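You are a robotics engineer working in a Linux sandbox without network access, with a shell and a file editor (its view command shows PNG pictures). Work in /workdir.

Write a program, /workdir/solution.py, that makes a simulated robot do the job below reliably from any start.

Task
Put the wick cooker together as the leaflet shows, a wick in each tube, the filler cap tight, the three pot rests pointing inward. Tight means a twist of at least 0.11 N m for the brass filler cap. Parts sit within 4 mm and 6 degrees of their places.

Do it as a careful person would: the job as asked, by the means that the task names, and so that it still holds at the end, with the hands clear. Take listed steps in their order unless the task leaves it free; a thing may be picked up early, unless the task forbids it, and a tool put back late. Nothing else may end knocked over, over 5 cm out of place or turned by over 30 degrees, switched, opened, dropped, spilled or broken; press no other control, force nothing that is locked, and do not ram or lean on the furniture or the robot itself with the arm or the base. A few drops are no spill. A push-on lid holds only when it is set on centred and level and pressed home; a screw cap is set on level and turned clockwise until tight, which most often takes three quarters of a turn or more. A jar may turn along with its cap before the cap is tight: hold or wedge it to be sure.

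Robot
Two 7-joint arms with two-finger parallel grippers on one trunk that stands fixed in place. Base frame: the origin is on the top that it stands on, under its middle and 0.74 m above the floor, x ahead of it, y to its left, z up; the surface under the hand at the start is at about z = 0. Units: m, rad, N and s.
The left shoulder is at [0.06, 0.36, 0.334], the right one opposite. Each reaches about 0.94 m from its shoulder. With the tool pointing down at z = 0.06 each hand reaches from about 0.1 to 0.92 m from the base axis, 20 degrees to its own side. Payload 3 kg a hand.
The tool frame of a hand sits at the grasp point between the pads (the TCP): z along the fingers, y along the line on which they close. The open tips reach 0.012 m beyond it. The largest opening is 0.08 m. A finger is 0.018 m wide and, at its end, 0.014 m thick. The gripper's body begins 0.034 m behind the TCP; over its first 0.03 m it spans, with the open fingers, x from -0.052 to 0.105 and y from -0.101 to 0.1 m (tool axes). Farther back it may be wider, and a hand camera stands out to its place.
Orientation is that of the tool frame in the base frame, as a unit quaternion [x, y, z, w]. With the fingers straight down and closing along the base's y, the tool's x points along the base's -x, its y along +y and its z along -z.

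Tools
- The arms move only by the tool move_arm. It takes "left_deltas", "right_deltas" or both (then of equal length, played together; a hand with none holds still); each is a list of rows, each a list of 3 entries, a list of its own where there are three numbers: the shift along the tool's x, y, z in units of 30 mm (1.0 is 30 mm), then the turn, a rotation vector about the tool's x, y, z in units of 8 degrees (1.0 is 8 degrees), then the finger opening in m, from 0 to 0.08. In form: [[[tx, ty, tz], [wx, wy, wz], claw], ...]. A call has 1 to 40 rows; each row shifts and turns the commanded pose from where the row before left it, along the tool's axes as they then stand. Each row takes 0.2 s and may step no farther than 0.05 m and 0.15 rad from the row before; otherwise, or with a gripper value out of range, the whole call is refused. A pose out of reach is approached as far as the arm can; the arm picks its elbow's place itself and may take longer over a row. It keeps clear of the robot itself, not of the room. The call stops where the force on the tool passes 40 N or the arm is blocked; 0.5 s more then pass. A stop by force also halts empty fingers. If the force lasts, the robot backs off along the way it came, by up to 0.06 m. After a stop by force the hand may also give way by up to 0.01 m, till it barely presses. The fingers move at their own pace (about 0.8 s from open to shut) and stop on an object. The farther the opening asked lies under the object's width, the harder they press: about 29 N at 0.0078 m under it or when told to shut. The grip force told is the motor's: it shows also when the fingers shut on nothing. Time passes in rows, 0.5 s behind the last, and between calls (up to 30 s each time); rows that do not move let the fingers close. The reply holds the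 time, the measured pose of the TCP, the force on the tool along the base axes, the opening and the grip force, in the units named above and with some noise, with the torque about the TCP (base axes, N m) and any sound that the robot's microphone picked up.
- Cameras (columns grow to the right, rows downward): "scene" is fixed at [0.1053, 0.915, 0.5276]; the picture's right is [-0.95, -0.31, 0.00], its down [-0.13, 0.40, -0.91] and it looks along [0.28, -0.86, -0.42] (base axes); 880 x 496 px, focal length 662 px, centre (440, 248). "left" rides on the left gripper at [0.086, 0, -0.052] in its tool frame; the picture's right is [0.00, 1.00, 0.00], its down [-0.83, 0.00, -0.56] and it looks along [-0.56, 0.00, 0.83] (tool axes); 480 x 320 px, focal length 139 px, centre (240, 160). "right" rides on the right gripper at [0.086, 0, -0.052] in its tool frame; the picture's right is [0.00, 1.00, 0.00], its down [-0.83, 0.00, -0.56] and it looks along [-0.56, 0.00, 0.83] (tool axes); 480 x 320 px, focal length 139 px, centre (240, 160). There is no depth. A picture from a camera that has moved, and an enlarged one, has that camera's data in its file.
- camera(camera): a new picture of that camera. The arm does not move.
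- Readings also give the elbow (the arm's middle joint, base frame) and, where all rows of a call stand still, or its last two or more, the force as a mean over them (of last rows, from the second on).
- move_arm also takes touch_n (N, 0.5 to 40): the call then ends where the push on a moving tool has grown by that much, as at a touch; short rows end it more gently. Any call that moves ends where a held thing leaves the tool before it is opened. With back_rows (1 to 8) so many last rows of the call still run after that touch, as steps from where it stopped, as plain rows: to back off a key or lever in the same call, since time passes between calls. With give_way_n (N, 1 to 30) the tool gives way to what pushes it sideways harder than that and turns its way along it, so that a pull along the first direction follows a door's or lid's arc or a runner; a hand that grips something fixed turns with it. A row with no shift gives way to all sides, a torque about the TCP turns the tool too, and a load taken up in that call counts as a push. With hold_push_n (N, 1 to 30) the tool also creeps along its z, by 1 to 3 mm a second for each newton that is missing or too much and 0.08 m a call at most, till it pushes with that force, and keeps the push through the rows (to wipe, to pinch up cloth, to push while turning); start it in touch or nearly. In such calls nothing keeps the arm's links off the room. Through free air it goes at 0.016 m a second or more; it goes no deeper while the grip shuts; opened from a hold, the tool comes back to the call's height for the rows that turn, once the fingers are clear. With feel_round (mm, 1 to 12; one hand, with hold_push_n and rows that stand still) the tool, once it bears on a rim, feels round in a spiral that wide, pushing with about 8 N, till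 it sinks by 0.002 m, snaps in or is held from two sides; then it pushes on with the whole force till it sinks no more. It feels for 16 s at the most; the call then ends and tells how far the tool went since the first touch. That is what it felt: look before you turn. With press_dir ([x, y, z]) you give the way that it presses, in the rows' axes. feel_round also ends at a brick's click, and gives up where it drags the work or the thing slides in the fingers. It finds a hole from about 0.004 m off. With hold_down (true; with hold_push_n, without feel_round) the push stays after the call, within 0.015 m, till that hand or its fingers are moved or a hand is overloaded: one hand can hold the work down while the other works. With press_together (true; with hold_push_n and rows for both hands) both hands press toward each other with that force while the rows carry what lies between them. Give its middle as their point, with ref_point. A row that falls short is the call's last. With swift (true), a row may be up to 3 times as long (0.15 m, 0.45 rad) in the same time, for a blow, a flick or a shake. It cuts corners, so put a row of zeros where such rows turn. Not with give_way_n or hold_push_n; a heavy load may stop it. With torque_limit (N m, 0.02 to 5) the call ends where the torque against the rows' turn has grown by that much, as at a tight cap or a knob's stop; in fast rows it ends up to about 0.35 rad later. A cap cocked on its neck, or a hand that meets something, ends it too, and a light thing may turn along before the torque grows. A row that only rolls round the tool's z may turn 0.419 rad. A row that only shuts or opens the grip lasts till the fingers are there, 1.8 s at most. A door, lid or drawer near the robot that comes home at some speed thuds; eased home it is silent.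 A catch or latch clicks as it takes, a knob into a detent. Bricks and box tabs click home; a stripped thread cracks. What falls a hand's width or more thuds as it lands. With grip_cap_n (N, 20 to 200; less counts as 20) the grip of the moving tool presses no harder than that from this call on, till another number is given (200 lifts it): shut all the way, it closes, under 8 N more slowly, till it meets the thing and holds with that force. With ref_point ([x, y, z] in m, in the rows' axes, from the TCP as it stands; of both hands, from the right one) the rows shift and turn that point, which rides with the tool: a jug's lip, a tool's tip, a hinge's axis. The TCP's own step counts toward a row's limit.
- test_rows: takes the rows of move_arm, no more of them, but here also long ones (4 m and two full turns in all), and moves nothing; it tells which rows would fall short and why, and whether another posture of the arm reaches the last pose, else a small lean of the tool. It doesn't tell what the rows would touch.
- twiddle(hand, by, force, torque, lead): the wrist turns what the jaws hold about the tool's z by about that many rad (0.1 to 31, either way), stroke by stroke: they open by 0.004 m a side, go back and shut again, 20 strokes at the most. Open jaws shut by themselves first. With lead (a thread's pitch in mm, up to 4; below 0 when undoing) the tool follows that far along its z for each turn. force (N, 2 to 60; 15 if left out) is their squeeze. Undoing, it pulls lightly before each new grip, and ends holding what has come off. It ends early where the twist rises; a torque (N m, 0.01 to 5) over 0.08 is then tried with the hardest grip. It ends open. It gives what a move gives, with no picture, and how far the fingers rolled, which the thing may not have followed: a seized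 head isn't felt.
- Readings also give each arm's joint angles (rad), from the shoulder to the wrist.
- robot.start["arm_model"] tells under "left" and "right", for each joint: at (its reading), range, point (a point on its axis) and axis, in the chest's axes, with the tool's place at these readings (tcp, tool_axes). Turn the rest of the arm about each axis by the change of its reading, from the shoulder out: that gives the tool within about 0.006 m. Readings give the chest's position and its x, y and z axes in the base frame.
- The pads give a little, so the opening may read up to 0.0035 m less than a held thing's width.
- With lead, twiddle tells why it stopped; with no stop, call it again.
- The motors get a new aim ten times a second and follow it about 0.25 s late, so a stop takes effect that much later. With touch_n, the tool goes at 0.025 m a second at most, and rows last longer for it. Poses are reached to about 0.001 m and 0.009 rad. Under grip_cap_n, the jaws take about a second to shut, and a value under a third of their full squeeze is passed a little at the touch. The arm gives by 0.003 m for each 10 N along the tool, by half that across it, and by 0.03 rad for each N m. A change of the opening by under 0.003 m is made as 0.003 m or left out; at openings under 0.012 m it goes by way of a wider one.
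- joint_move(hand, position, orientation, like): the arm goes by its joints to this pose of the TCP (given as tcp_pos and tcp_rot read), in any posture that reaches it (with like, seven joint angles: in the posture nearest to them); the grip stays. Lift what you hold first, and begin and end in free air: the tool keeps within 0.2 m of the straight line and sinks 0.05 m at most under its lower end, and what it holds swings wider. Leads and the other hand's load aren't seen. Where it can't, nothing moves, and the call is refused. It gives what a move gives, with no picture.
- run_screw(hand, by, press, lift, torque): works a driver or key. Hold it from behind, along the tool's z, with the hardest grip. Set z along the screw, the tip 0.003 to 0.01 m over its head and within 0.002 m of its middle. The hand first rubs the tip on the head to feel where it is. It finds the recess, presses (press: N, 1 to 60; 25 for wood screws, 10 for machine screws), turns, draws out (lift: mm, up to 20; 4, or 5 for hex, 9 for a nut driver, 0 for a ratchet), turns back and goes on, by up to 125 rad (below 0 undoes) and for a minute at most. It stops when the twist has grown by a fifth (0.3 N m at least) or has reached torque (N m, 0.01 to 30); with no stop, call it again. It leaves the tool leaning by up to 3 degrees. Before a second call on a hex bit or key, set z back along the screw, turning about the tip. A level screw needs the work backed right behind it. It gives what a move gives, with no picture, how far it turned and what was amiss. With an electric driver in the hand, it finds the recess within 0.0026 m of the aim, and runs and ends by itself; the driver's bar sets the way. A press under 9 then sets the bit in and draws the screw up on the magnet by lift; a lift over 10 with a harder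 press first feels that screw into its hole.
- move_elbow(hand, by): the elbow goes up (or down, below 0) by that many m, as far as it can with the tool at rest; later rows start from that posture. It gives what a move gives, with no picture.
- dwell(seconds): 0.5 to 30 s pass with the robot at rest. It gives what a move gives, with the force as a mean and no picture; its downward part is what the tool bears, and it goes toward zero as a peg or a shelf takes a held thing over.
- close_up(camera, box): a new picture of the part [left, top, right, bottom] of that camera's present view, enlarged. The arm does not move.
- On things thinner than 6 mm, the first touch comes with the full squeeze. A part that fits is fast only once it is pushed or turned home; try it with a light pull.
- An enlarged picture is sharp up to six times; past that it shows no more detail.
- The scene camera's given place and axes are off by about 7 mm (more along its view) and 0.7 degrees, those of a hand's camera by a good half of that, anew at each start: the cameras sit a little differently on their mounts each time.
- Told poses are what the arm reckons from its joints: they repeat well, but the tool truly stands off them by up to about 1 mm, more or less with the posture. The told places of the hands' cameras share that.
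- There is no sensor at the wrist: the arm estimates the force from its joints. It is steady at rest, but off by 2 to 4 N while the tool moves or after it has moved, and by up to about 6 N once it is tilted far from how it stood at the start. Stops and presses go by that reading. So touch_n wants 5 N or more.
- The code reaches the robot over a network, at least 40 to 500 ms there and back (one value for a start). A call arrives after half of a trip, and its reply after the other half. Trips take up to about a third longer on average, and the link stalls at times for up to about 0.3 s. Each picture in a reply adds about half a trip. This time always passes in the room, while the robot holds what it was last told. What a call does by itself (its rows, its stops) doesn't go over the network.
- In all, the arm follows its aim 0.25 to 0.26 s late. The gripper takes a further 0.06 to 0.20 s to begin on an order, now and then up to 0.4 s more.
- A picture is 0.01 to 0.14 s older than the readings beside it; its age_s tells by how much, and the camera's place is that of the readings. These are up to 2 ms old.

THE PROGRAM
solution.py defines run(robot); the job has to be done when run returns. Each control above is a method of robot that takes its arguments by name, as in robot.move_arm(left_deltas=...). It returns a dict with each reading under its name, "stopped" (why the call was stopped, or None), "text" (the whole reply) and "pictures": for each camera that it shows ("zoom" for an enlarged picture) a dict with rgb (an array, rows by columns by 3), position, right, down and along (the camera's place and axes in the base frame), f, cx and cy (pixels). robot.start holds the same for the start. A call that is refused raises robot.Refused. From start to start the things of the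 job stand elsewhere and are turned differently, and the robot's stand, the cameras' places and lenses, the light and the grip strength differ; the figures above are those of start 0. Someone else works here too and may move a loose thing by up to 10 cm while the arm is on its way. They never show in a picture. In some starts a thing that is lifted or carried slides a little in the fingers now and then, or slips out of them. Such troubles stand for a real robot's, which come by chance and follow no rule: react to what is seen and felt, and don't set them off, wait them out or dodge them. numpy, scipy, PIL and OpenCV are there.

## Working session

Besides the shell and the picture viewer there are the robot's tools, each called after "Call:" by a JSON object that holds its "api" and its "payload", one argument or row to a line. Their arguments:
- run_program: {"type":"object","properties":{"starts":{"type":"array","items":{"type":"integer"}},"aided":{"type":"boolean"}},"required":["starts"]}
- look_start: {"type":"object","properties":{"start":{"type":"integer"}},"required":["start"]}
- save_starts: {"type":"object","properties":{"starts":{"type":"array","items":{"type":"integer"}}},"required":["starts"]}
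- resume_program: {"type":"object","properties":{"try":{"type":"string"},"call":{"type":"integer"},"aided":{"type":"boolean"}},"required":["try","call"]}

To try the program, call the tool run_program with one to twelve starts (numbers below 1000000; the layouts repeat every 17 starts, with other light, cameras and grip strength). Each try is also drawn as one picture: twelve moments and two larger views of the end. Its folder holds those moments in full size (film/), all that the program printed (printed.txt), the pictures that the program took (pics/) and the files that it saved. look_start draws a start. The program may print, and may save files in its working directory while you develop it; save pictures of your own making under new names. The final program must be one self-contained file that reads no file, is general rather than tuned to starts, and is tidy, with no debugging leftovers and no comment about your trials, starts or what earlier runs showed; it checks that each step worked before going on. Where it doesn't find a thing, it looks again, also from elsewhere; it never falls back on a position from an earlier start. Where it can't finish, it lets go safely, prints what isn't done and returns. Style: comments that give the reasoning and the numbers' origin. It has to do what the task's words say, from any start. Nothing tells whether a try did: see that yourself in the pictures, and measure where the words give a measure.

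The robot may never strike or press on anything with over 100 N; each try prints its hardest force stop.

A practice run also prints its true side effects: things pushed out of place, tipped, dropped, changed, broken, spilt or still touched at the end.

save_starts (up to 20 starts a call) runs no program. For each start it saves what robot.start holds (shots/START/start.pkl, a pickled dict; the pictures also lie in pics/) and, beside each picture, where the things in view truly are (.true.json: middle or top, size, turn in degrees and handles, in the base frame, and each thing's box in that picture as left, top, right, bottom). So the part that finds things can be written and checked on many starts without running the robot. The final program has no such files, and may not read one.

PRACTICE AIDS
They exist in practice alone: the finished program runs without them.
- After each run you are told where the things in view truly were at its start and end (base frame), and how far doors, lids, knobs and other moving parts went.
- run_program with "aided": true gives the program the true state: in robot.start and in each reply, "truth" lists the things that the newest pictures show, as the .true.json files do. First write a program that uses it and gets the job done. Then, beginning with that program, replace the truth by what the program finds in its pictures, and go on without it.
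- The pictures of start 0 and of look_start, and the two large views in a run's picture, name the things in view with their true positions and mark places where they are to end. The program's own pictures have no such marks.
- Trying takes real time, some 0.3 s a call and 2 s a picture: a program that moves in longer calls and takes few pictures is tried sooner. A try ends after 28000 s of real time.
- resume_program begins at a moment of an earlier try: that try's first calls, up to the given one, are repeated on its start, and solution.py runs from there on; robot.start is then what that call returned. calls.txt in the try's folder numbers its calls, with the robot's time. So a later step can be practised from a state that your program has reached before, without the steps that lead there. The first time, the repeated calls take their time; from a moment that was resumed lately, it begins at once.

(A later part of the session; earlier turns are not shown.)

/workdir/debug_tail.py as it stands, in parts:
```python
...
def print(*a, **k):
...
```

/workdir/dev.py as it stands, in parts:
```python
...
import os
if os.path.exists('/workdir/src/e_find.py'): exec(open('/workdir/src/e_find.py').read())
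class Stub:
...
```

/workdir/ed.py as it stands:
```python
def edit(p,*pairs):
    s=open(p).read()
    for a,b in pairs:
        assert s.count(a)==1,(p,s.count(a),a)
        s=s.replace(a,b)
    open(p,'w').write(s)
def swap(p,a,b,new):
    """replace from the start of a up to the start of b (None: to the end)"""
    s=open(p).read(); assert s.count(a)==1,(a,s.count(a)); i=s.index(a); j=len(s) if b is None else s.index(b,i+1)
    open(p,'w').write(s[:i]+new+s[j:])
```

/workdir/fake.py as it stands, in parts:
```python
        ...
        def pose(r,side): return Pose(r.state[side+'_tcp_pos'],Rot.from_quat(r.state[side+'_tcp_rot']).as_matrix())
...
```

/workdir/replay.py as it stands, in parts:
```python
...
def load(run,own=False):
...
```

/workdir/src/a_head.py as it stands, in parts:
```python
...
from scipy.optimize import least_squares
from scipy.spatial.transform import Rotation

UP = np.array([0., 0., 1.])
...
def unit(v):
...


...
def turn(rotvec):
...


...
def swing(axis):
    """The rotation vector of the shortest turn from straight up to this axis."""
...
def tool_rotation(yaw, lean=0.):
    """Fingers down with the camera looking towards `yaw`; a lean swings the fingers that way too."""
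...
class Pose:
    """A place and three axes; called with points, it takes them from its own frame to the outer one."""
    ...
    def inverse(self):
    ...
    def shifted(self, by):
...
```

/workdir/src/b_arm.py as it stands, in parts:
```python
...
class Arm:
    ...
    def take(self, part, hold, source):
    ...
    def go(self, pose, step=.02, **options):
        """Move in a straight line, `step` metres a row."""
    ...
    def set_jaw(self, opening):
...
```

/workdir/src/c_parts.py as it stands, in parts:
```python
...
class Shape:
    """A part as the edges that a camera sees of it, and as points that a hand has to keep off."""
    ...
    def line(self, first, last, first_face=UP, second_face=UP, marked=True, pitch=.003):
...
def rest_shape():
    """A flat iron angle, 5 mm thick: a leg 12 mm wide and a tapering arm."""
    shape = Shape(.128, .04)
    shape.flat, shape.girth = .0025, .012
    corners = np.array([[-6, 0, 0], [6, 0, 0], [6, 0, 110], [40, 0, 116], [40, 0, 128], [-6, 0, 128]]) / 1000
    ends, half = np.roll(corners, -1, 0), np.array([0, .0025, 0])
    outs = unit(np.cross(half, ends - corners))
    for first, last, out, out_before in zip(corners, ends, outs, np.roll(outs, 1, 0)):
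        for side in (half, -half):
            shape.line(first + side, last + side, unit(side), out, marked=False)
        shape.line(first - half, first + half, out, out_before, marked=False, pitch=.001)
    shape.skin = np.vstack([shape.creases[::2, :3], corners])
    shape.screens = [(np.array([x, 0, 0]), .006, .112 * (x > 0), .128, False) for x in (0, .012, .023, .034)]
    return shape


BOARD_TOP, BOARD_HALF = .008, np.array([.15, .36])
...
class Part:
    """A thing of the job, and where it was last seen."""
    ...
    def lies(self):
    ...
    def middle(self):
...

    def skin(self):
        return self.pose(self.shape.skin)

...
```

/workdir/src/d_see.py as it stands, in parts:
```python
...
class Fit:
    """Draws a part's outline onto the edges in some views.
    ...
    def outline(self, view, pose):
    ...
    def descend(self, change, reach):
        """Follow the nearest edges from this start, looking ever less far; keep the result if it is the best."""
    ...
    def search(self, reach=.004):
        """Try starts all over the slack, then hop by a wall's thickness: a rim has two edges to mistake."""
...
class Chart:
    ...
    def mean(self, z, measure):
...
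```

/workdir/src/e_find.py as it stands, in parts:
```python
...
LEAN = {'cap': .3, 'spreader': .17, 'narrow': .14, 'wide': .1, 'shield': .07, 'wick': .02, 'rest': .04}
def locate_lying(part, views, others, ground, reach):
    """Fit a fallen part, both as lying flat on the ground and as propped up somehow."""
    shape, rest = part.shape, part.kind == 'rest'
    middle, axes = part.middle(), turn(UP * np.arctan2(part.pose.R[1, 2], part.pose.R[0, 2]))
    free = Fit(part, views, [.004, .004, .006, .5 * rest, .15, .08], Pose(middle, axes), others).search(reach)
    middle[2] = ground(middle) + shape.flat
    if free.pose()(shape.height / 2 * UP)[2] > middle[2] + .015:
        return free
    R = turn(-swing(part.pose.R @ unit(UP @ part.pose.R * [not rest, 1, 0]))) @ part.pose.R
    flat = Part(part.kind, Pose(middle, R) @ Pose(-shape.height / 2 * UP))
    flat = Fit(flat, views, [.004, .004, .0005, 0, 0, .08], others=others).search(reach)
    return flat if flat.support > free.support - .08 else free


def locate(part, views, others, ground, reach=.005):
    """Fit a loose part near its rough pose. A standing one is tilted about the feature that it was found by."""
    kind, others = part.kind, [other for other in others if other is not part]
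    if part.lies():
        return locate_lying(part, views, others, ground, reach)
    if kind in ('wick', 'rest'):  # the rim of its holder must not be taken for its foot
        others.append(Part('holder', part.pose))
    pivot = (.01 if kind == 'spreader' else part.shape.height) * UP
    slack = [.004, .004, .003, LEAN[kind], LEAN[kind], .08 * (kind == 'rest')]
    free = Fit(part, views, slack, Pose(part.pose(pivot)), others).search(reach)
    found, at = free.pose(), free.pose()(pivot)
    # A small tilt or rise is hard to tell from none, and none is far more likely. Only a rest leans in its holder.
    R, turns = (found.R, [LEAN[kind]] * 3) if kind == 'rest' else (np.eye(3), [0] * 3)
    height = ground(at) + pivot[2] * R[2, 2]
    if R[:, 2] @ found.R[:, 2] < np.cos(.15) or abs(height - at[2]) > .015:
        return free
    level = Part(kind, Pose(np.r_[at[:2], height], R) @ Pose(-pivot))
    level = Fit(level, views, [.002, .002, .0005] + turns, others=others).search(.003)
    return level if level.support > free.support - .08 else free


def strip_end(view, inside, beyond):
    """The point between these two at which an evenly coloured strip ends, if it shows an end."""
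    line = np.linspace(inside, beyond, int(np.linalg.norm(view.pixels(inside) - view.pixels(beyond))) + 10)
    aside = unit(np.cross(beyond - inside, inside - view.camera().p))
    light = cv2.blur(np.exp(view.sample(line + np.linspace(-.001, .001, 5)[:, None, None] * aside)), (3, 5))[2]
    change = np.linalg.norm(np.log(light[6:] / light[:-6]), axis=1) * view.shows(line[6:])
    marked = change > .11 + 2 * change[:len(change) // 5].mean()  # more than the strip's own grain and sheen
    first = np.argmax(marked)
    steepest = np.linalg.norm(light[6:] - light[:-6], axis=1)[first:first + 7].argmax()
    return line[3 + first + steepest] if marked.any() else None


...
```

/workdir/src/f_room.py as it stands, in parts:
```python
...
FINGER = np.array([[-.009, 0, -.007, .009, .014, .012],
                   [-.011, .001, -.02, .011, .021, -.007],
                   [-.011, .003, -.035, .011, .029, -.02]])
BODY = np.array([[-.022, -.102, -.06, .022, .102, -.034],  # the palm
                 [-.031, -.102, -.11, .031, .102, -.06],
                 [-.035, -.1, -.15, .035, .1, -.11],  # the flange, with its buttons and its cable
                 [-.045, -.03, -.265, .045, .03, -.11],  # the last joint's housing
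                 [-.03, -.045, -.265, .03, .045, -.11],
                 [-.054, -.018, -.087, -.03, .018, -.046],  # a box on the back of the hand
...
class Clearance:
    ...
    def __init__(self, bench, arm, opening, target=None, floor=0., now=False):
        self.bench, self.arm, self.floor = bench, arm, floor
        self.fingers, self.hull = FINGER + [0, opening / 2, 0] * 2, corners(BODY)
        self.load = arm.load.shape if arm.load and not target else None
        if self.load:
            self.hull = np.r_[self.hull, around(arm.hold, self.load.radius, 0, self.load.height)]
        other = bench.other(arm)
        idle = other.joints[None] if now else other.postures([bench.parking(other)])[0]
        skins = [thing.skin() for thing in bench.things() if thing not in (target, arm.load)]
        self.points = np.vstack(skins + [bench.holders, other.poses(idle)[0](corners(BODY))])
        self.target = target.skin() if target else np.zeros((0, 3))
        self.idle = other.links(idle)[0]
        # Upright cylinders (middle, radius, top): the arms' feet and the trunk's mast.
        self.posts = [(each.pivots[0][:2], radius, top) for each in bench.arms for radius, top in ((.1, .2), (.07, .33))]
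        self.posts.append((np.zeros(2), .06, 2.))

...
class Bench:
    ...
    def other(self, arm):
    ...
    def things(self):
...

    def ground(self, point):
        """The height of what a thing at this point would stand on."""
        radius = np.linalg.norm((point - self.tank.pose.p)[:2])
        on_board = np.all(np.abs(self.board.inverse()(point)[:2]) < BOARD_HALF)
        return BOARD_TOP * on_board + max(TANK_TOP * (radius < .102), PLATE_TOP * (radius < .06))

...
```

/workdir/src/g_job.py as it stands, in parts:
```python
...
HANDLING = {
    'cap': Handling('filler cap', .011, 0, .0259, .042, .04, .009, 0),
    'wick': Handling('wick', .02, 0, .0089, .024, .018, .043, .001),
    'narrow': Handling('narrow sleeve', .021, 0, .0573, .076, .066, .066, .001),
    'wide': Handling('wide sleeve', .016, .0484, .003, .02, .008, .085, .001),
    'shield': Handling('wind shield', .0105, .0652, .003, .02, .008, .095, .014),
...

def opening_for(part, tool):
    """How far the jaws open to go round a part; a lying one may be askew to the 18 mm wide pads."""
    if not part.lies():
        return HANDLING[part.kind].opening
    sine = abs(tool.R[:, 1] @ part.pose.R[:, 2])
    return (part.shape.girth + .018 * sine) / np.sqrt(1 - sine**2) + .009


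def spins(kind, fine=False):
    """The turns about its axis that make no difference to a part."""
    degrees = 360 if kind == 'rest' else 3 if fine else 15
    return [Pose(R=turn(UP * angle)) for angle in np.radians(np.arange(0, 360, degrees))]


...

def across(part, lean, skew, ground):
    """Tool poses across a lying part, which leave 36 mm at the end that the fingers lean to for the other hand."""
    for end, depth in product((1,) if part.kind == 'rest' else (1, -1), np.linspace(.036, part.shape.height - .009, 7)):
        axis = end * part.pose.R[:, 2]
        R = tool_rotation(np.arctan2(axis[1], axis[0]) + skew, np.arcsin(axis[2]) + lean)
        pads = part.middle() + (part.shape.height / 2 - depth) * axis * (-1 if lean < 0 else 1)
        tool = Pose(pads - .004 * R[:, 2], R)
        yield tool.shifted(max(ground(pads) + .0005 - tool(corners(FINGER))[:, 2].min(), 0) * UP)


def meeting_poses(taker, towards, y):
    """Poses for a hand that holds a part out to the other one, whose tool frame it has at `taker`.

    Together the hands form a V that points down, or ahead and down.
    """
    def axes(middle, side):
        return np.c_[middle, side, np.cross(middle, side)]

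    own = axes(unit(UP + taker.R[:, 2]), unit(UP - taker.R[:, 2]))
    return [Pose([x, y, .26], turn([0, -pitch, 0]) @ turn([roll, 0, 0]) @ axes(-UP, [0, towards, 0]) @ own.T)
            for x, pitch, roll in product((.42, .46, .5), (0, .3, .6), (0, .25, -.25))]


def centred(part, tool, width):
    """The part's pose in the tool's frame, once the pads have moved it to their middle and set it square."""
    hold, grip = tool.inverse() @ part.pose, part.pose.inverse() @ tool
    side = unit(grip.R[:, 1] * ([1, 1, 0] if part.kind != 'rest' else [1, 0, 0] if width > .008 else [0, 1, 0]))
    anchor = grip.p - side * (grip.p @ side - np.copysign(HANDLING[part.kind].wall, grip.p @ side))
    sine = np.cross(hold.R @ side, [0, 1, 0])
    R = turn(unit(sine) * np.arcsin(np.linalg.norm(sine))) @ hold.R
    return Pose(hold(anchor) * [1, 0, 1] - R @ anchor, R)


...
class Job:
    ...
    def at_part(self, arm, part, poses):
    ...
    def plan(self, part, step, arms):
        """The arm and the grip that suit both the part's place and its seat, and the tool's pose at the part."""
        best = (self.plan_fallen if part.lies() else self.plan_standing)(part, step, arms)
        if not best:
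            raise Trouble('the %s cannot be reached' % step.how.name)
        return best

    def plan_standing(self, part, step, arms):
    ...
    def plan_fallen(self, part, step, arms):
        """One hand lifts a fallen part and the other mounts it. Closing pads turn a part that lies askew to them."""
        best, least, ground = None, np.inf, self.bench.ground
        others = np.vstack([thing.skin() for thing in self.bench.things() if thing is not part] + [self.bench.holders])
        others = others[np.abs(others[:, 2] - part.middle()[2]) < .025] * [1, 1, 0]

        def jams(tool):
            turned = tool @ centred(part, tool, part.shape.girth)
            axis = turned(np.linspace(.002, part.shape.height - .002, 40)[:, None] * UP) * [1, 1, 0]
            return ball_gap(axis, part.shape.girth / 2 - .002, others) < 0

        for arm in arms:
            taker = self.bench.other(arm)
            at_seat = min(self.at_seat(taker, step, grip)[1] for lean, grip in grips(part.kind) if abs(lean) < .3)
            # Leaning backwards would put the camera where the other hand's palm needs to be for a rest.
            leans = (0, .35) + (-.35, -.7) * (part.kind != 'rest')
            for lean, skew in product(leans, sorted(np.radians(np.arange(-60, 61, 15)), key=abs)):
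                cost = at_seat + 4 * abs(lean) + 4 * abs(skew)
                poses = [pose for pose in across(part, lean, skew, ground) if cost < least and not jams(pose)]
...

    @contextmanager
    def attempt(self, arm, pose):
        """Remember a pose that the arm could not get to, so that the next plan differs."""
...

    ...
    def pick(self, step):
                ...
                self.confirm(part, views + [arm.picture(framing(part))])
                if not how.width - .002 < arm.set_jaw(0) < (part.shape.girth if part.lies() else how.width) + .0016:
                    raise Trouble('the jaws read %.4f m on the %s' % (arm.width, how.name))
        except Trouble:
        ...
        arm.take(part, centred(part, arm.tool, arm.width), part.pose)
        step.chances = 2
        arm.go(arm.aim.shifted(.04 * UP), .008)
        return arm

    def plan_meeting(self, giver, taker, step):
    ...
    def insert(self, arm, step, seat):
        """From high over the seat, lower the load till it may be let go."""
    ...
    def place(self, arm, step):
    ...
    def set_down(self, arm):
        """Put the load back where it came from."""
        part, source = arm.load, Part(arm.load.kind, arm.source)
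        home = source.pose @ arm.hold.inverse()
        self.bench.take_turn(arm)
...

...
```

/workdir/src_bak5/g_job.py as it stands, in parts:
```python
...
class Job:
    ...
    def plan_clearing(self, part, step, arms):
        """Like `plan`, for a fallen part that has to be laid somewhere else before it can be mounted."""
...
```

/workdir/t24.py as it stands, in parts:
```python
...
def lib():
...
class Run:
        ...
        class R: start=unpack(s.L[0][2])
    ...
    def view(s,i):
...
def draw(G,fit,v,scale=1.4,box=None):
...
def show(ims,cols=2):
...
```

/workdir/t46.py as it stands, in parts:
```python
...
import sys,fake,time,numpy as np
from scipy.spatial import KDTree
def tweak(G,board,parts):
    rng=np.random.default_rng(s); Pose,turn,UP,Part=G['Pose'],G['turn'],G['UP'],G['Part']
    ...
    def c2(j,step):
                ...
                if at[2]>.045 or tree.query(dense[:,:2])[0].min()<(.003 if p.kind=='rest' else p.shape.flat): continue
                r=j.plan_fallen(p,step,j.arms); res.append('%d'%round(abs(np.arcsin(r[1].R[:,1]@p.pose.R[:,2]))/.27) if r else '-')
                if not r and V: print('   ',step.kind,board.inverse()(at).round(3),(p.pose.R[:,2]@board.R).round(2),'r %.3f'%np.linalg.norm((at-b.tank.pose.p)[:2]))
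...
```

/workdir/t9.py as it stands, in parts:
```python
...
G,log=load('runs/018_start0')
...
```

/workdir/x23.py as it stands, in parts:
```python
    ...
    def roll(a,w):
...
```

```bash
cd /workdir; python - <<'E'
import pickle
for run,a,b in (('040_start33',97,138),('036_start26',100,145)):
  L=pickle.load(open('runs/%s/log.pkl'%run,'rb'))
  for i in range(a,b):
    n,k,r=L[i]
    if n=='twiddle': print(run,i,'by %.2f'%k['by'],'rolled',r['fingers rolled'],r['stopped'],r[k['hand']+'_ft_torque'],r[k['hand']+'_tcp_pos'][2],r['time_s'])
L=pickle.load(open('runs/040_start33/log.pkl','rb'))
for i in (114,116,118,134): print(i,L[i][2]['text'][:420].replace('\n',' | '))
E
sed -n 219,226p runs/040_start32/debug.txt | cut -c1-150
```

```text
040_start33 100 by 2.00 rolled 2.007 None [0.18, -0.14, -0.05] 0.0886 205.8
040_start33 102 by 2.00 rolled 2.007 None [0.19, 0.03, 0.02] 0.0883 219.4
040_start33 104 by 2.00 rolled 2.007 None [0.18, 0.02, -0.08] 0.0886 232.6
040_start33 106 by 2.00 rolled 2.007 None [0.17, -0.02, -0.02] 0.0876 246.6
040_start33 108 by 2.00 rolled 2.007 None [0.33, -0.11, -0.04] 0.088 259.5
040_start33 110 by 2.00 rolled 2.007 None [0.21, 0.16, 0.04] 0.0849 272.9
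040_start33 112 by 2.00 rolled 2.007 None [0.09, 0.17, 0.08] 0.0874 288.3
040_start33 114 by 2.00 rolled 0.035 the twist at the wrist rose to the torque asked for [0.04, 0.03, 0.03] 0.0852 306.3
040_start33 116 by 2.00 rolled 2.007 None [0.21, -0.05, -0.04] 0.0861 317.9
040_start33 118 by 2.00 rolled 2.007 None [0.22, -0.02, 0.03] 0.0862 333.7
040_start33 120 by 2.00 rolled 2.007 None [0.09, 0.02, 0.02] 0.0863 349.7
040_start33 134 by 1.40 rolled 1.047 the twist at the wrist rose to the torque asked for [0.03, -0.02, -0.02] 0.0859 388.7
040_start33 136 by 1.40 rolled 1.047 the twist at the wrist rose to the torque asked for [0.13, -0.06, -0.04] 0.086 408.4
036_start26 108 by 1.40 rolled 1.396 None [-0.05, 0.08, 0.04] 0.0894 176.5
036_start26 110 by 1.40 rolled 1.396 None [0.06, 0.03, 0.05] 0.0875 187.2
036_start26 112 by 1.40 rolled 1.396 None [0.06, 0.09, 0.11] 0.0866 198.1
036_start26 114 by 1.40 rolled 1.396 None [0.16, 0.16, -0.02] 0.0876 208.8
036_start26 116 by 1.40 rolled 1.396 None [0.15, -0.02, 0.07] 0.0873 220.2
036_start26 118 by 1.40 rolled 1.396 None [0.03, 0.18, 0.1] 0.0871 231.1
036_start26 120 by 1.40 rolled 1.396 None [0.23, 0.05, 0.1] 0.0871 242.4
036_start26 122 by 1.40 rolled 1.396 None [-0.05, 0.15, 0.1] 0.0869 253.5
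036_start26 124 by 1.40 rolled 1.396 None [0.01, 0.12, 0.12] 0.0852 264.5
036_start26 126 by 1.40 rolled 1.396 None [-0.01, 0.1, 0.04] 0.0852 286.2
036_start26 128 by 1.40 rolled 1.396 None [0.29, 0.06, 0.06] 0.0868 297.4
036_start26 130 by 1.40 rolled 1.396 None [0.02, 0.09, 0.08] 0.0851 319.2
036_start26 132 by 1.40 rolled 1.396 None [-0.01, 0.01, 0.18] 0.0859 330.5
036_start26 134 by 1.40 rolled 1.396 None [0.33, 0.18, 0.12] 0.0857 342.3
036_start26 136 by 1.40 rolled 1.396 None [0.25, 0.1, -0.01] 0.0854 354.5
114 time_s: 306.3 | left_tcp_pos: [0.2754, -0.0208, 0.0852] | left_tcp_rot: [0.455, 0.891, 0.0, 0.003] | left_contact_force: [-0.8, 0.6, -0.9] | left_mean force: [-0.75, 0.59, -0.85] | left_ft_torque: [0.04, 0.03, 0.03] | left_grip_width: 0.0413 | left_gripper_force: 0.0 | left_joint angles: [0.627, 0.22, 0.382, 2.599, -0.251, 0.342, 0.293] | left_elbow: [0.1582, 0.2508, 0.6259] | right_tcp_pos: [0.3234, -0.2161, 0.804] | right_tcp_rot: [-0.2
116 time_s: 317.9 | left_tcp_pos: [0.2739, -0.0206, 0.0861] | left_tcp_rot: [0.974, 0.227, 0.0, -0.001] | left_contact_force: [-0.7, -1.8, 0.4] | left_mean force: [-0.97, -1.68, 0.56] | left_ft_torque: [0.21, -0.05, -0.04] | left_grip_width: 0.0413 | left_gripper_force: 0.0 | left_joint angles: [0.286, 0.271, 0.688, 2.583, -0.469, 0.387, -1.286] | left_elbow: [0.185, 0.2678, 0.6209] | right_tcp_pos: [0.3234, -0.2161, 0.804] | right_tcp_rot: [
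118 time_s: 333.7 | left_tcp_pos: [0.2738, -0.021, 0.0862] | left_tcp_rot: [0.974, 0.226, -0.001, 0.001] | left_contact_force: [-0.3, -1.4, -0.7] | left_mean force: [-0.29, -1.45, -0.73] | left_ft_torque: [0.22, -0.02, 0.03] | left_grip_width: 0.0413 | left_gripper_force: 0.0 | left_joint angles: [0.278, 0.272, 0.696, 2.585, -0.475, 0.382, -1.286] | left_elbow: [0.1862, 0.2689, 0.621] | right_tcp_pos: [0.3234, -0.2161, 0.804] | right_tcp_rot:
134 time_s: 388.7 | left_tcp_pos: [0.2749, -0.0199, 0.0859] | left_tcp_rot: [0.952, 0.306, 0.0, 0.001] | left_contact_force: [-0.6, 0.4, 0.0] | left_mean force: [-0.42, 0.46, 0.1] | left_ft_torque: [0.03, -0.02, -0.02] | left_grip_width: 0.0413 | left_gripper_force: 0.1 | left_joint angles: [0.88, 0.201, 0.159, 2.604, -0.096, 0.339, -1.395] | left_elbow: [0.141, 0.242, 0.6272] | right_tcp_pos: [0.3234, -0.2161, 0.804] | right_tcp_rot: [-0.247
    fit #394 see_tank tank n1 sup 0.71 d [-0.3 0.3 0.0] [-0.   0.   0.4] tilt 0.0 
    fit #399 sits_right spreader n1 sup 0.95 d [0.6 -0.3 -0.5] [ 0.3 -0.6  0. ] tilt 0.7 
== rest  call 400 t 884 cpu 110
  plan right [ 0.4533 -0.3468  0.1292] lean -14 yaw -179
    fit #401 locate rest n1 sup 0.67 d [-0.7 0.5 -0.4] [-2.5 -0.2 -0.6] tilt 2.8 
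    fit #401 locate rest n1 sup 0.70 d [-1.8 0.0 -0.0] [-0.  -1.5  0.2] tilt 4.1 
    fit #401 confirm rest n1 sup 0.71 d [-0.2 0.0 0.2] [ 0.  -0.1 -0. ] tilt 4.1 
  plan right [ 0.4493 -0.3466  0.1293] lean -16 yaw -180
```

```bash
sed -n '/----/,$p' /tmp/bash_jobs.1000/56b2bcac3641/stdout
```

```text
----
036:29 [511, 513, 515] find_fallen rest sup 0.53 err [   0.1 -164.1  -33.1] tilt 121/3
036:29 [541, 543, 545] scan rest sup 0.87 err [0.7 2.6 0.3] tilt 3/3
036:29 [547] confirm rest sup 0.96 err [-0.1  3.9 -0. ] tilt 4/3
036:30 [45, 48, 50] scan rest sup 0.47 err [-4.9 -0.2 -1.3] tilt 3/1
036:30 [45, 48, 50] scan rest sup 0.31 err [-1.6 -0.9 -0.3] tilt 2/1
036:30 [45, 48, 50] scan rest sup 0.34 err [-4.9 -1.1 -1.1] tilt 2/1
036:30 [386] confirm rest sup 0.84 err [ 3.3  2.4 -0.8] tilt 5/3
036:30 [414] confirm rest sup 0.78 err [ 3.3  2.2 -0.7] tilt 5/3
036:30 [445] confirm rest sup 0.83 err [ 0.  -3.9 -0.4] tilt 4/3
rest 222 good 126 err 1.33 sup good [0.26 0.67 0.82] bad [0.96 0.91 0.91 0.87 0.87 0.87 0.86 0.86]
wick 136 good 136 err 0.82 sup good [0.77 0.87 0.93] bad []
376s
rest [411] 0.8433437 [ 460.36 -202.92    7.8 ] [   6.26   -3.74 -179.07] [-4.02  2.36 57.11]
rest [411, 414] 0.63508457 [ 459.32 -201.67    8.55] [   5.47   -3.58 -178.8 ] [-3.52  2.26 57.15]
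```

View /workdir/v/m.png

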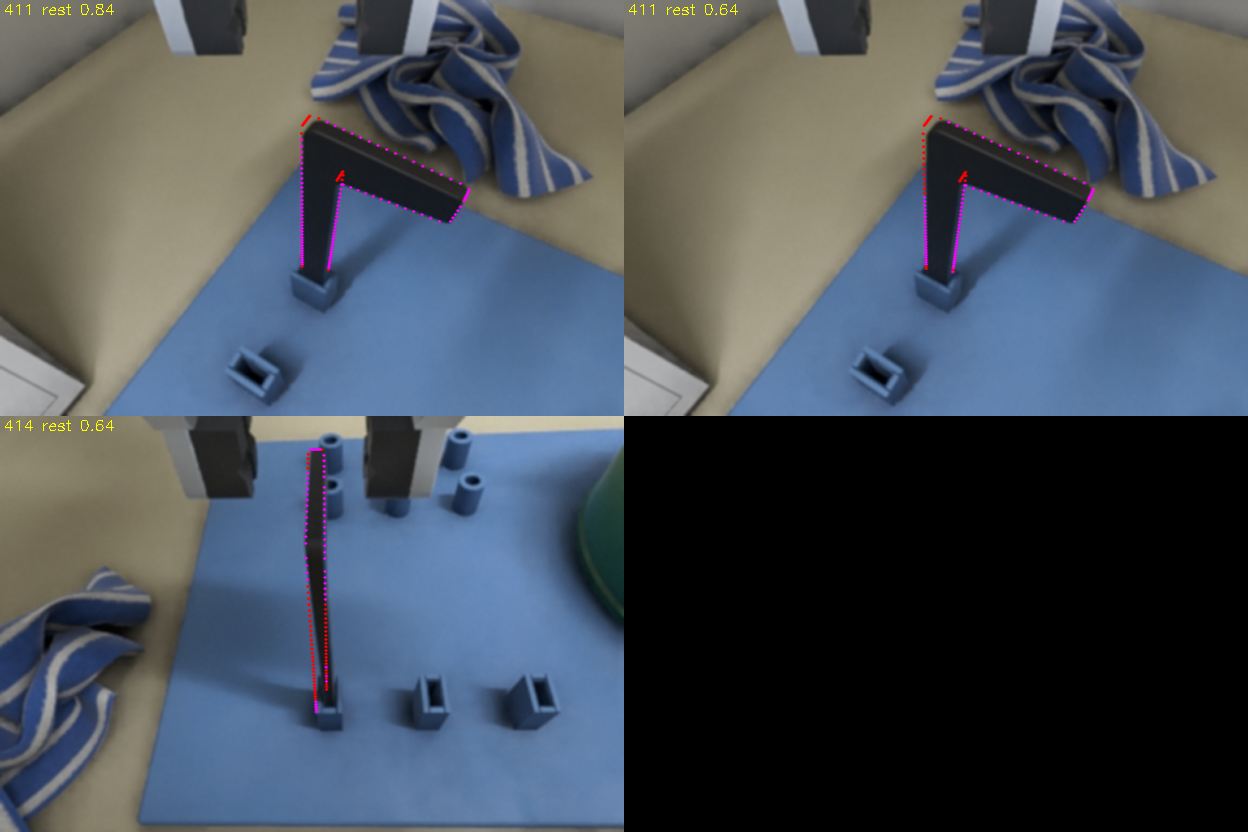

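```bash
cd /workdir; cat > t63.py <<'E'
from t24 import *
G=lib(); Pose,Part,turn,UP,Fit=[G[k] for k in 'Pose Part turn UP Fit'.split()]; r=Run(G,'040:34')
views=[r.view(i) for i in (411,414,418,421,423)]
P=Pose([.457,-.197,.008],turn([0,-.05,0])@turn(UP*np.pi))
ims=[]
for vs in (views[:2],views):
    p=Part('rest',P); f=Fit(p,vs,[.003,.003,.001,.04,.04,.04],others=[Part('holder',P)]).search(.003); Q=f.pose(); print(f.support,Q.p*1000,Q.R[:,2]*57.3,Q.R[:,0]*57.3)
    ims+=[draw(G,f,vs[0],1.3,(120,80,390,260)),draw(G,f,vs[1],1.3)]
show(ims)
print(r.arms['left'].mount, views[1].truth)
E
python t63.py; grep -n "mount \|fit #4[01]. " runs/040_start34/debug.txt | head -3
```

```text
0.6890932 [ 457.69 -198.23    8.03] [-2.78  0.64 57.23] [-57.22  -0.97  -2.77]
0.703506 [ 457.08 -198.01    8.44] [-2.27  0.56 57.25] [-57.24  -1.12  -2.26]
[-0.   -0.    0.01  0.01  0.    0.  ] None
2:  mount right [1.1 -2.7 6.7] [0.34 0.18 0.08]
3:  mount left [-4.0 -0.9 5.9] [0.29 0.21 0.03]
249:    fit #400 see_tank tank n2 sup 0.77 d [-0.7 -0.4 -0.0] [-0.  -0.   0.1] tilt 0.0 
```

View /workdir/v/m.png

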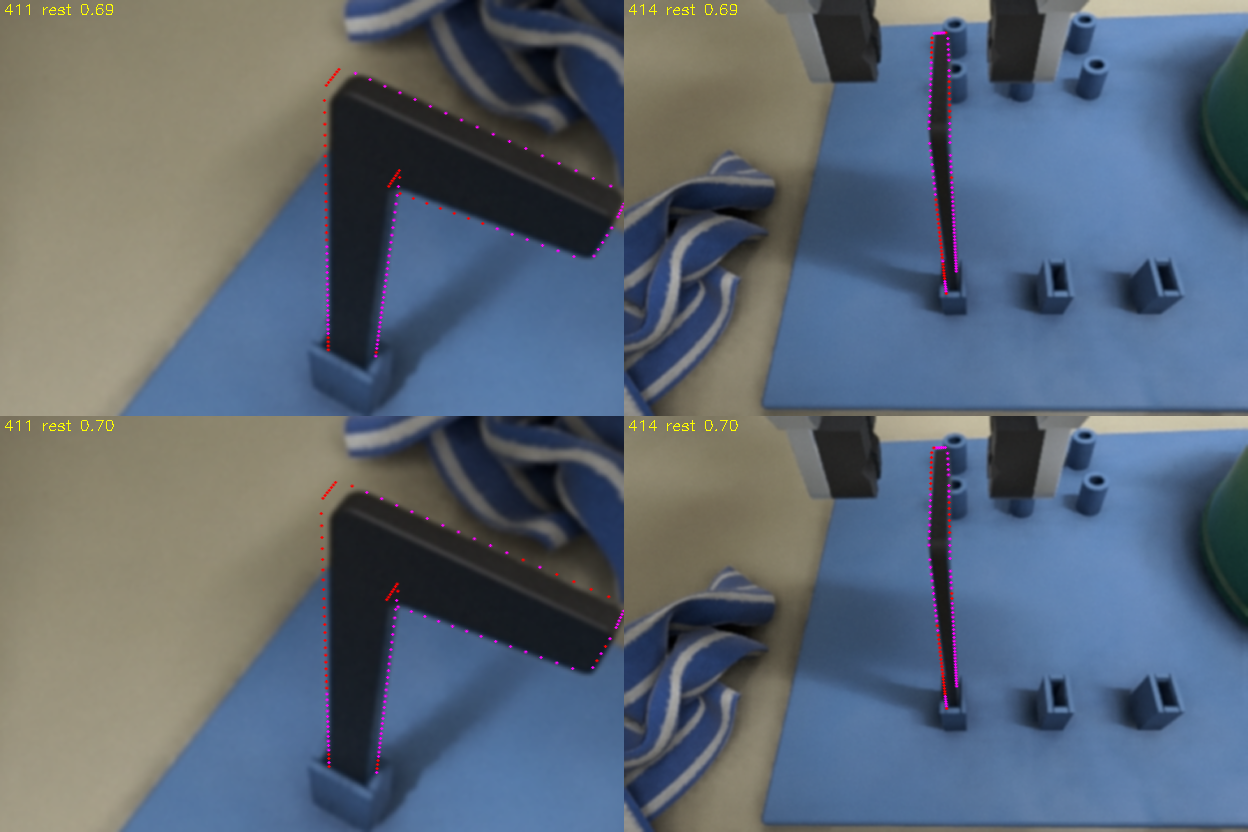

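```bash
cd /workdir; python - <<'E'
from ed import *
swap('src/e_find.py','''    # A small tilt or rise is hard to tell''','''def strip_end''','''    # A small tilt or rise is hard to tell from none, and none is far more likely. Only a rest leans in its
    # holder, towards its heavy arm.
    R, turns = np.eye(3), [0, 0, 0]
    if kind == 'rest':
        R, turns = turn(-np.arcsin(found.R[2, 1]) * found.R[:, 0]) @ found.R, [0, LEAN[kind], LEAN[kind]]
    height = ground(at) + pivot[2] * R[2, 2]
    if R[:, 2] @ found.R[:, 2] < np.cos(.15) or abs(height - at[2]) > .015:
        return free
    level = Part(kind, Pose(np.r_[at[:2], height], R) @ Pose(-pivot))
    level = Fit(level, views, [.002, .002, .0005] + turns, Pose(level.middle(), R), others).search(.003)
    return level if level.support > free.support - .08 else free


''')
E
cat > t64.py <<'E'
"""tune the rest's sizes on captured multi-view confirms"""
from t24 import *
G=lib(); Pose,Part,turn,UP,Fit,Shape,unit=[G[k] for k in 'Pose Part turn UP Fit Shape unit'.split()]
def shape(w,t,h,tip,z1,z2,ch):
    s=Shape(.128,.04)
    corners=np.array([[-w,0,0],[w,0,0],[w,0,z1],[tip,0,z2],[tip,0,h],[-w,0,h]])/1000
    ends,half=np.roll(corners,-1,0),np.array([0,t/1000,0]); outs=unit(np.cross(half,ends-corners))
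    for first,last,out,ob in zip(corners,ends,outs,np.roll(outs,1,0)):
        for side in (half,-half): s.line(first+side,last+side,unit(side),out,marked=False)
        if ch and np.cross(ob,out)[1]<0: s.line(first-half,first+half,out,ob,marked=False,pitch=.001*ch)
    return s
sets=[]
for f in sorted(glob.glob('v/loc_036*.pkl')+glob.glob('v/loc_040*.pkl')):
    name=f[6:-4].replace('_',':'); r=Run(G,name); n=0
    for c in pickle.load(open(f,'rb')):
        if c['kind']=='rest' and c['who']=='confirm' and len(c['views'])==3 and c['pose'][1][2,2]>.9 and n<2:
            n+=1; views=[r.view(i) for i in c['views']]
            fit=G['locate'](Part('rest',Pose(*c['pose'])),views,[],lambda p:.008,.003); P=fit.pose()
            print(name,c['views'],'%.2f'%fit.support,P.R[:,2]*57.3); sets.append((views,P))
def score(x):
    s=shape(*x); out=[]
    for views,P in sets:
        p=Part('rest',P); p.shape=s; out.append(Fit(p,views,[.002,.002,.001,.02,.02,.02],others=[Part('holder',P)]).descend(np.zeros(6),.0012).support)
    return np.mean(out)
x=np.array([6,2.5,128,40,110,116,1.]); best=score(x); print(best)
for it in range(2):
  for i,d in enumerate([.25,.2,.4,.4,.7,.7]):
    for sg in (-1,1):
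        while True:
            y=x.copy(); y[i]+=sg*d; s=score(y)
            if s>best+.001: x,best=y,s
            else: break
    print(x,round(best,3),flush=True)
E
timeout 570 python t64.py
```

```text
036:25 [382, 385, 388] 0.90 [-3.15 -0.01 57.21]
036:25 [410, 413, 416] 0.88 [-2.92  0.   57.23]
036:26 [435, 438, 441] 0.87 [-2.62  0.01 57.24]
036:26 [466, 469, 472] 0.75 [-1.96 -0.   57.27]
036:27 [371, 374, 377] 0.92 [-1.86 -0.01 57.27]
036:27 [399, 402, 405] 0.88 [-2.03 -0.   57.26]
036:28 [384, 387, 390] 0.87 [-1.66  0.02 57.28]
036:28 [432, 435, 438] 0.81 [-1.02  0.   57.29]
036:29 [389, 392, 395] 0.79 [-4.22 -0.01 57.14]
036:29 [464, 467, 470] 0.85 [-2.52 -0.06 57.24]
036:30 [386, 389, 392] 0.78 [-2.96  0.   57.22]
036:30 [414, 417, 420] 0.77 [-4.    0.05 57.16]
040:32 [401, 406, 409] 0.78 [-6.56 -0.04 56.92]
040:32 [425, 430, 433] 0.92 [-2.3   0.01 57.25]
040:34 [352, 355, 358] 0.80 [-1.97 -0.01 57.27]
040:34 [380, 383, 386] 0.83 [-2.45 -0.01 57.25]
0.8433275
[  5.5   2.5 128.   40.  110.  116.    1. ] 0.873
[  5.5   2.3 128.   40.  110.  116.    1. ] 0.876
[  5.5   2.3 127.6  40.  110.  116.    1. ] 0.881
[  5.5   2.3 127.6  39.6 110.  116.    1. ] 0.886
[  5.5   2.3 127.6  39.6 110.  116.    1. ] 0.886
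[  5.5   2.3 127.6  39.6 110.  116.7   1. ] 0.891
[  5.75   2.3  127.6   39.6  110.   116.7    1.  ] 0.896
[  5.75   2.3  127.6   39.6  110.   116.7    1.  ] 0.896
[  5.75   2.3  127.6   39.6  110.   116.7    1.  ] 0.896
[  5.75   2.3  127.6   39.6  110.   116.7    1.  ] 0.896
[  5.75   2.3  127.6   39.6  110.   116.7    1.  ] 0.896
[  5.75   2.3  127.6   39.6  110.   116.7    1.  ] 0.896
```

```bash
cd /workdir; python - <<'E'
from ed import *
edit('src/c_parts.py',
('''    """A flat iron angle, 5 mm thick: a leg 12 mm wide and a tapering arm."""''',
 '''    """A flat iron angle, 5 mm thick: a leg 12 mm wide and a tapering arm. Bevels take .3 mm off its outline."""'''),
('''    corners = np.array([[-6, 0, 0], [6, 0, 0], [6, 0, 110], [40, 0, 116], [40, 0, 128], [-6, 0, 128]]) / 1000
    ends, half = np.roll(corners, -1, 0), np.array([0, .0025, 0])
''','''    outline = [(-5.7, 0), (5.7, 0), (5.7, 110), (39.7, 116.5), (39.7, 127.7), (-5.7, 127.7)]
    corners = np.insert(outline, 1, 0, axis=1) / 1000
    ends, half = np.roll(corners, -1, 0), np.array([0, .0023, 0])
'''),
('''    def skin(self):
''','''    def laid_flat(self, middle):
        """The pose of a fallen part if it lay level, with its middle at this place."""
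        below = self.pose.R @ unit(UP @ self.pose.R * [self.kind != 'rest', 1, 0])
        return Pose(middle, turn(-swing(below)) @ self.pose.R) @ Pose(-self.shape.height / 2 * UP)

    def skin(self):
'''.replace('below','upward')))
edit('src/e_find.py',
('''    R = turn(-swing(part.pose.R @ unit(UP @ part.pose.R * [not rest, 1, 0]))) @ part.pose.R
    flat = Part(part.kind, Pose(middle, R) @ Pose(-shape.height / 2 * UP))
    flat = Fit(flat, views,''','''    flat = Fit(Part(part.kind, part.laid_flat(middle)), views,'''))
edit('src/f_room.py',
('''    def ground(self, point):
''','''    def obstacles(self, *but):
        """Points on all that is known to stand about, but for these things."""
        return np.vstack([thing.skin() for thing in self.things() if thing not in but] + [self.holders])

    def ground(self, point):
'''),
('''        skins = [thing.skin() for thing in bench.things() if thing not in (target, arm.load)]
        self.points = np.vstack(skins + [bench.holders, other.poses(idle)[0](corners(BODY))])
''','''        self.points = np.r_[bench.obstacles(target, arm.load), other.poses(idle)[0](corners(BODY))]
'''))
swap('src/g_job.py','def opening_for','def spins','''def closes_lengthwise(part, tool):
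    return abs(tool.R[:, 1] @ part.pose.R[:, 2]) > .95


def width_between(part, tool):
    """The most that the jaws can read once they have shut on the part."""
    if closes_lengthwise(part, tool):
        return .016 if part.kind == 'rest' else part.shape.height
    return part.shape.girth if part.lies() else HANDLING[part.kind].width


def opening_for(part, tool):
    """How far the jaws open to go round a part; a lying one may be askew to the 18 mm wide pads."""
    if not part.lies():
        return HANDLING[part.kind].opening
    sine = 0 if closes_lengthwise(part, tool) else abs(tool.R[:, 1] @ part.pose.R[:, 2])
    return (width_between(part, tool) + .018 * sine) / np.sqrt(1 - sine**2) + .009


''')
swap('src/g_job.py','def across','def meeting_poses','''def reaching_down(pads, R, ground):
    """The tool's pose with the pads at this point, or as near to it as the ground lets the fingertips go."""
    tool = Pose(pads - .004 * R[:, 2], R)
    return tool.shifted(max(ground(pads) + .0005 - tool(corners(FINGER))[:, 2].min(), 0) * UP)


def across(part, lean, skew, ground):
    """Tool poses across a lying part, which leave 36 mm at the end that the fingers lean to for the other hand."""
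    for end, depth in product((1,) if part.kind == 'rest' else (1, -1), np.linspace(.036, part.shape.height - .009, 7)):
        axis = end * part.pose.R[:, 2]
        pads = part.middle() + (part.shape.height / 2 - depth) * axis * (-1 if lean < 0 else 1)
        yield reaching_down(pads, tool_rotation(np.arctan2(axis[1], axis[0]) + skew, np.arcsin(axis[2]) + lean), ground)


def lengthwise(part, ground):
    """Tool poses with the jaws on both ends of a lying part, or on the arm of a lying rest."""
    pads, axis = part.pose([.028, 0, .121]) if part.kind == 'rest' else part.middle(), part.pose.R[:, 2]
    for side, lean in product((1, -1), (0, .2, -.2, -.4, -.6)):
        yield reaching_down(pads, tool_rotation(np.arctan2(axis[1], axis[0]) + side * np.pi / 2, lean), ground)


''')
edit('src/g_job.py',
('''    hold, grip = tool.inverse() @ part.pose, part.pose.inverse() @ tool
''','''    hold, grip = tool.inverse() @ part.pose, part.pose.inverse() @ tool
    if closes_lengthwise(part, tool):
        return hold
'''),
('''        best = (self.plan_fallen if part.lies() else self.plan_standing)(part, step, arms)
''','''        if part.lies():
            best = self.plan_fallen(part, step, arms) or self.plan_clearing(part, arms)
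        else:
            best = self.plan_standing(part, step, arms)
'''),
('''        others = np.vstack([thing.skin() for thing in self.bench.things() if thing is not part] + [self.bench.holders])
''','''        others = self.bench.obstacles(part)
'''),
('''    @contextmanager
    def attempt''','''    def plan_clearing(self, part, arms):
        """Where the wide palm has no room across a fallen part, it is taken lengthwise, to be laid in the open."""
        if abs(part.pose.R[2, 2]) > .2:
            return None
        options = [(arm, *self.at_part(arm, part, list(lengthwise(part, self.bench.ground)))) for arm in arms]
        arm, pose, _ = min(options, key=lambda option: option[2])
        return pose and (arm, pose)

    def open_ground(self, arm):
        """A pose on the board for a load that has lain, with room for a palm both along it and across it."""
        bench, lay = self.bench, Part(arm.load.kind, arm.source)
        others = KDTree(bench.obstacles(arm.load)[:, :2])
        cross = np.vstack([np.linspace(-.11, .11, 12)[:, None] * axis for axis in np.eye(3)])
        flat = lay.laid_flat((BOARD_TOP + lay.shape.flat) * UP)
        poses = [bench.board @ Pose([x, y, 0], turn(UP * yaw)) @ flat
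                 for x, y, yaw in product(np.linspace(-.08, .08, 5), np.linspace(-.29, .29, 20), np.arange(0, 6.2, .4))]
        poses.sort(key=lambda pose: -others.query(pose(cross + lay.shape.height / 2 * UP)[:, :2])[0].min())
        for pose in poses[:100]:
            if self.at_part(arm, Part(lay.kind, pose), [pose @ arm.hold.inverse()])[0]:
                return pose
        return arm.source

    @contextmanager
    def attempt'''),
('''                if not how.width - .002 < arm.set_jaw(0) < (part.shape.girth if part.lies() else how.width) + .0016:
''','''                if not how.width - .002 < arm.set_jaw(0) < width_between(part, arm.tool) + .0016:
'''),
('''        step.chances = 2
        arm.go(arm.aim.shifted(.04 * UP), .008)
        return arm
''','''        step.chances = 0 if closes_lengthwise(part, arm.tool) else 2
        arm.go(arm.aim.shifted(.04 * UP), .008)
        return arm
'''),
('''        """Put the load back where it came from."""
        part, source = arm.load, Part(arm.load.kind, arm.source)
''','''        """Put the load back where it stood; if it lay, put it where it is easy to take."""
        part, source = arm.load, Part(arm.load.kind, arm.source)
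        if source.lies():
            source.pose = self.open_ground(arm)
'''))
edit('src/a_head.py',('from scipy.spatial.transform','from scipy.spatial import KDTree\nfrom scipy.spatial.transform'))
edit('t46.py',("r=j.plan_fallen(p,step,j.arms); res.append('%d'%round(abs(np.arcsin(r[1].R[:,1]@p.pose.R[:,2]))/.27) if r else '-')",
 "r=j.plan_fallen(p,step,j.arms) or j.plan_clearing(p,j.arms); res.append('%d'%round(abs(np.arcsin((r[1].R[:,1]@p.pose.R[:,2]).clip(-1,1)))/.27) if r else '-')"))
E
export OMP_NUM_THREADS=1 OPENBLAS_NUM_THREADS=1; (timeout 560 python t46.py wick,rest v 1 > v/o1.txt 2>&1 & timeout 560 python t46.py wick,rest v 8 > v/o2.txt 2>&1; wait); cat v/o1.txt v/o2.txt | cut -c1-150
```

```text
    wick [-0.17  -0.13   0.004] [-0.99  0.17  0.  ] r 0.179
    wick [-0.065 -0.155  0.012] [1.   0.01 0.  ] r 0.139
    wick [ 0.047 -0.18   0.012] [0.2  0.98 0.  ] r 0.177
    wick [-0.025 -0.179  0.012] [-0.47  0.88  0.  ] r 0.159
    wick [-0.039 -0.154  0.012] [ 0.98 -0.2   0.  ] r 0.135
    wick [-0.003 -0.185  0.012] [ 0.76 -0.65  0.  ] r 0.167
    wick [-0.081 -0.164  0.012] [0.55 0.84 0.  ] r 0.153
    wick [-0.072 -0.156  0.012] [-0.64 -0.77  0.  ] r 0.143
    wick [-0.077 -0.174  0.012] [ 0.6 -0.8  0. ] r 0.161
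1 wick 010--4112-1-641-6--11-0- 129s
    rest [ 0.076 -0.141  0.01 ] [0.96 0.29 0.  ] r 0.160
    rest [ 0.105 -0.105  0.01 ] [0.63 0.78 0.  ] r 0.159
    rest [-0.012 -0.142  0.01 ] [ 0.99 -0.13  0.  ] r 0.123
    rest [ 0.062 -0.14   0.01 ] [-0.19 -0.98  0.  ] r 0.150
    rest [ 0.109 -0.106  0.01 ] [0.66 0.75 0.  ] r 0.162
1 rest -6-61016620040-60620--60 31s
The cooker is put together.
1 ca:r0 tw:l2.0 wi:l0 wi:l12 wi:l0 wi:l0 wi:l0 wi:l0 na:r12 wi:l24 sh:l0 sp:l0 re:r0 re:r0 re:r0 calls 276 pics 143 207s
    wick [ 0.02  -0.181  0.012] [ 0.75 -0.66  0.  ] r 0.182
    wick [-0.015 -0.141  0.012] [ 0.52 -0.86  0.  ] r 0.142
    wick [-0.076 -0.163  0.012] [0.38 0.92 0.  ] r 0.180
8 wick 1030-34402-611-222132142 137s
    rest [ 0.109 -0.101  0.01 ] [0.97 0.24 0.  ] r 0.148
    rest [-0.015 -0.13   0.01 ] [-1.   -0.09  0.  ] r 0.131
    rest [ 0.045 -0.13   0.01 ] [-0.61 -0.8   0.  ] r 0.138
    rest [ 0.075 -0.116  0.01 ] [0.87 0.49 0.  ] r 0.138
    rest [ 0.058 -0.112  0.01 ] [0.94 0.35 0.  ] r 0.126
8 rest 0-1--410000046661-16200- 29s
The cooker is put together.
8 ca:r24 tw:l2.0 wi:l0 wi:l12 wi:l0 wi:l0 wi:l0 wi:l0 na:r0 wi:r0 sh:l0 sp:l12 re:r0 re:r0 re:l0 calls 282 pics 143 213s
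```

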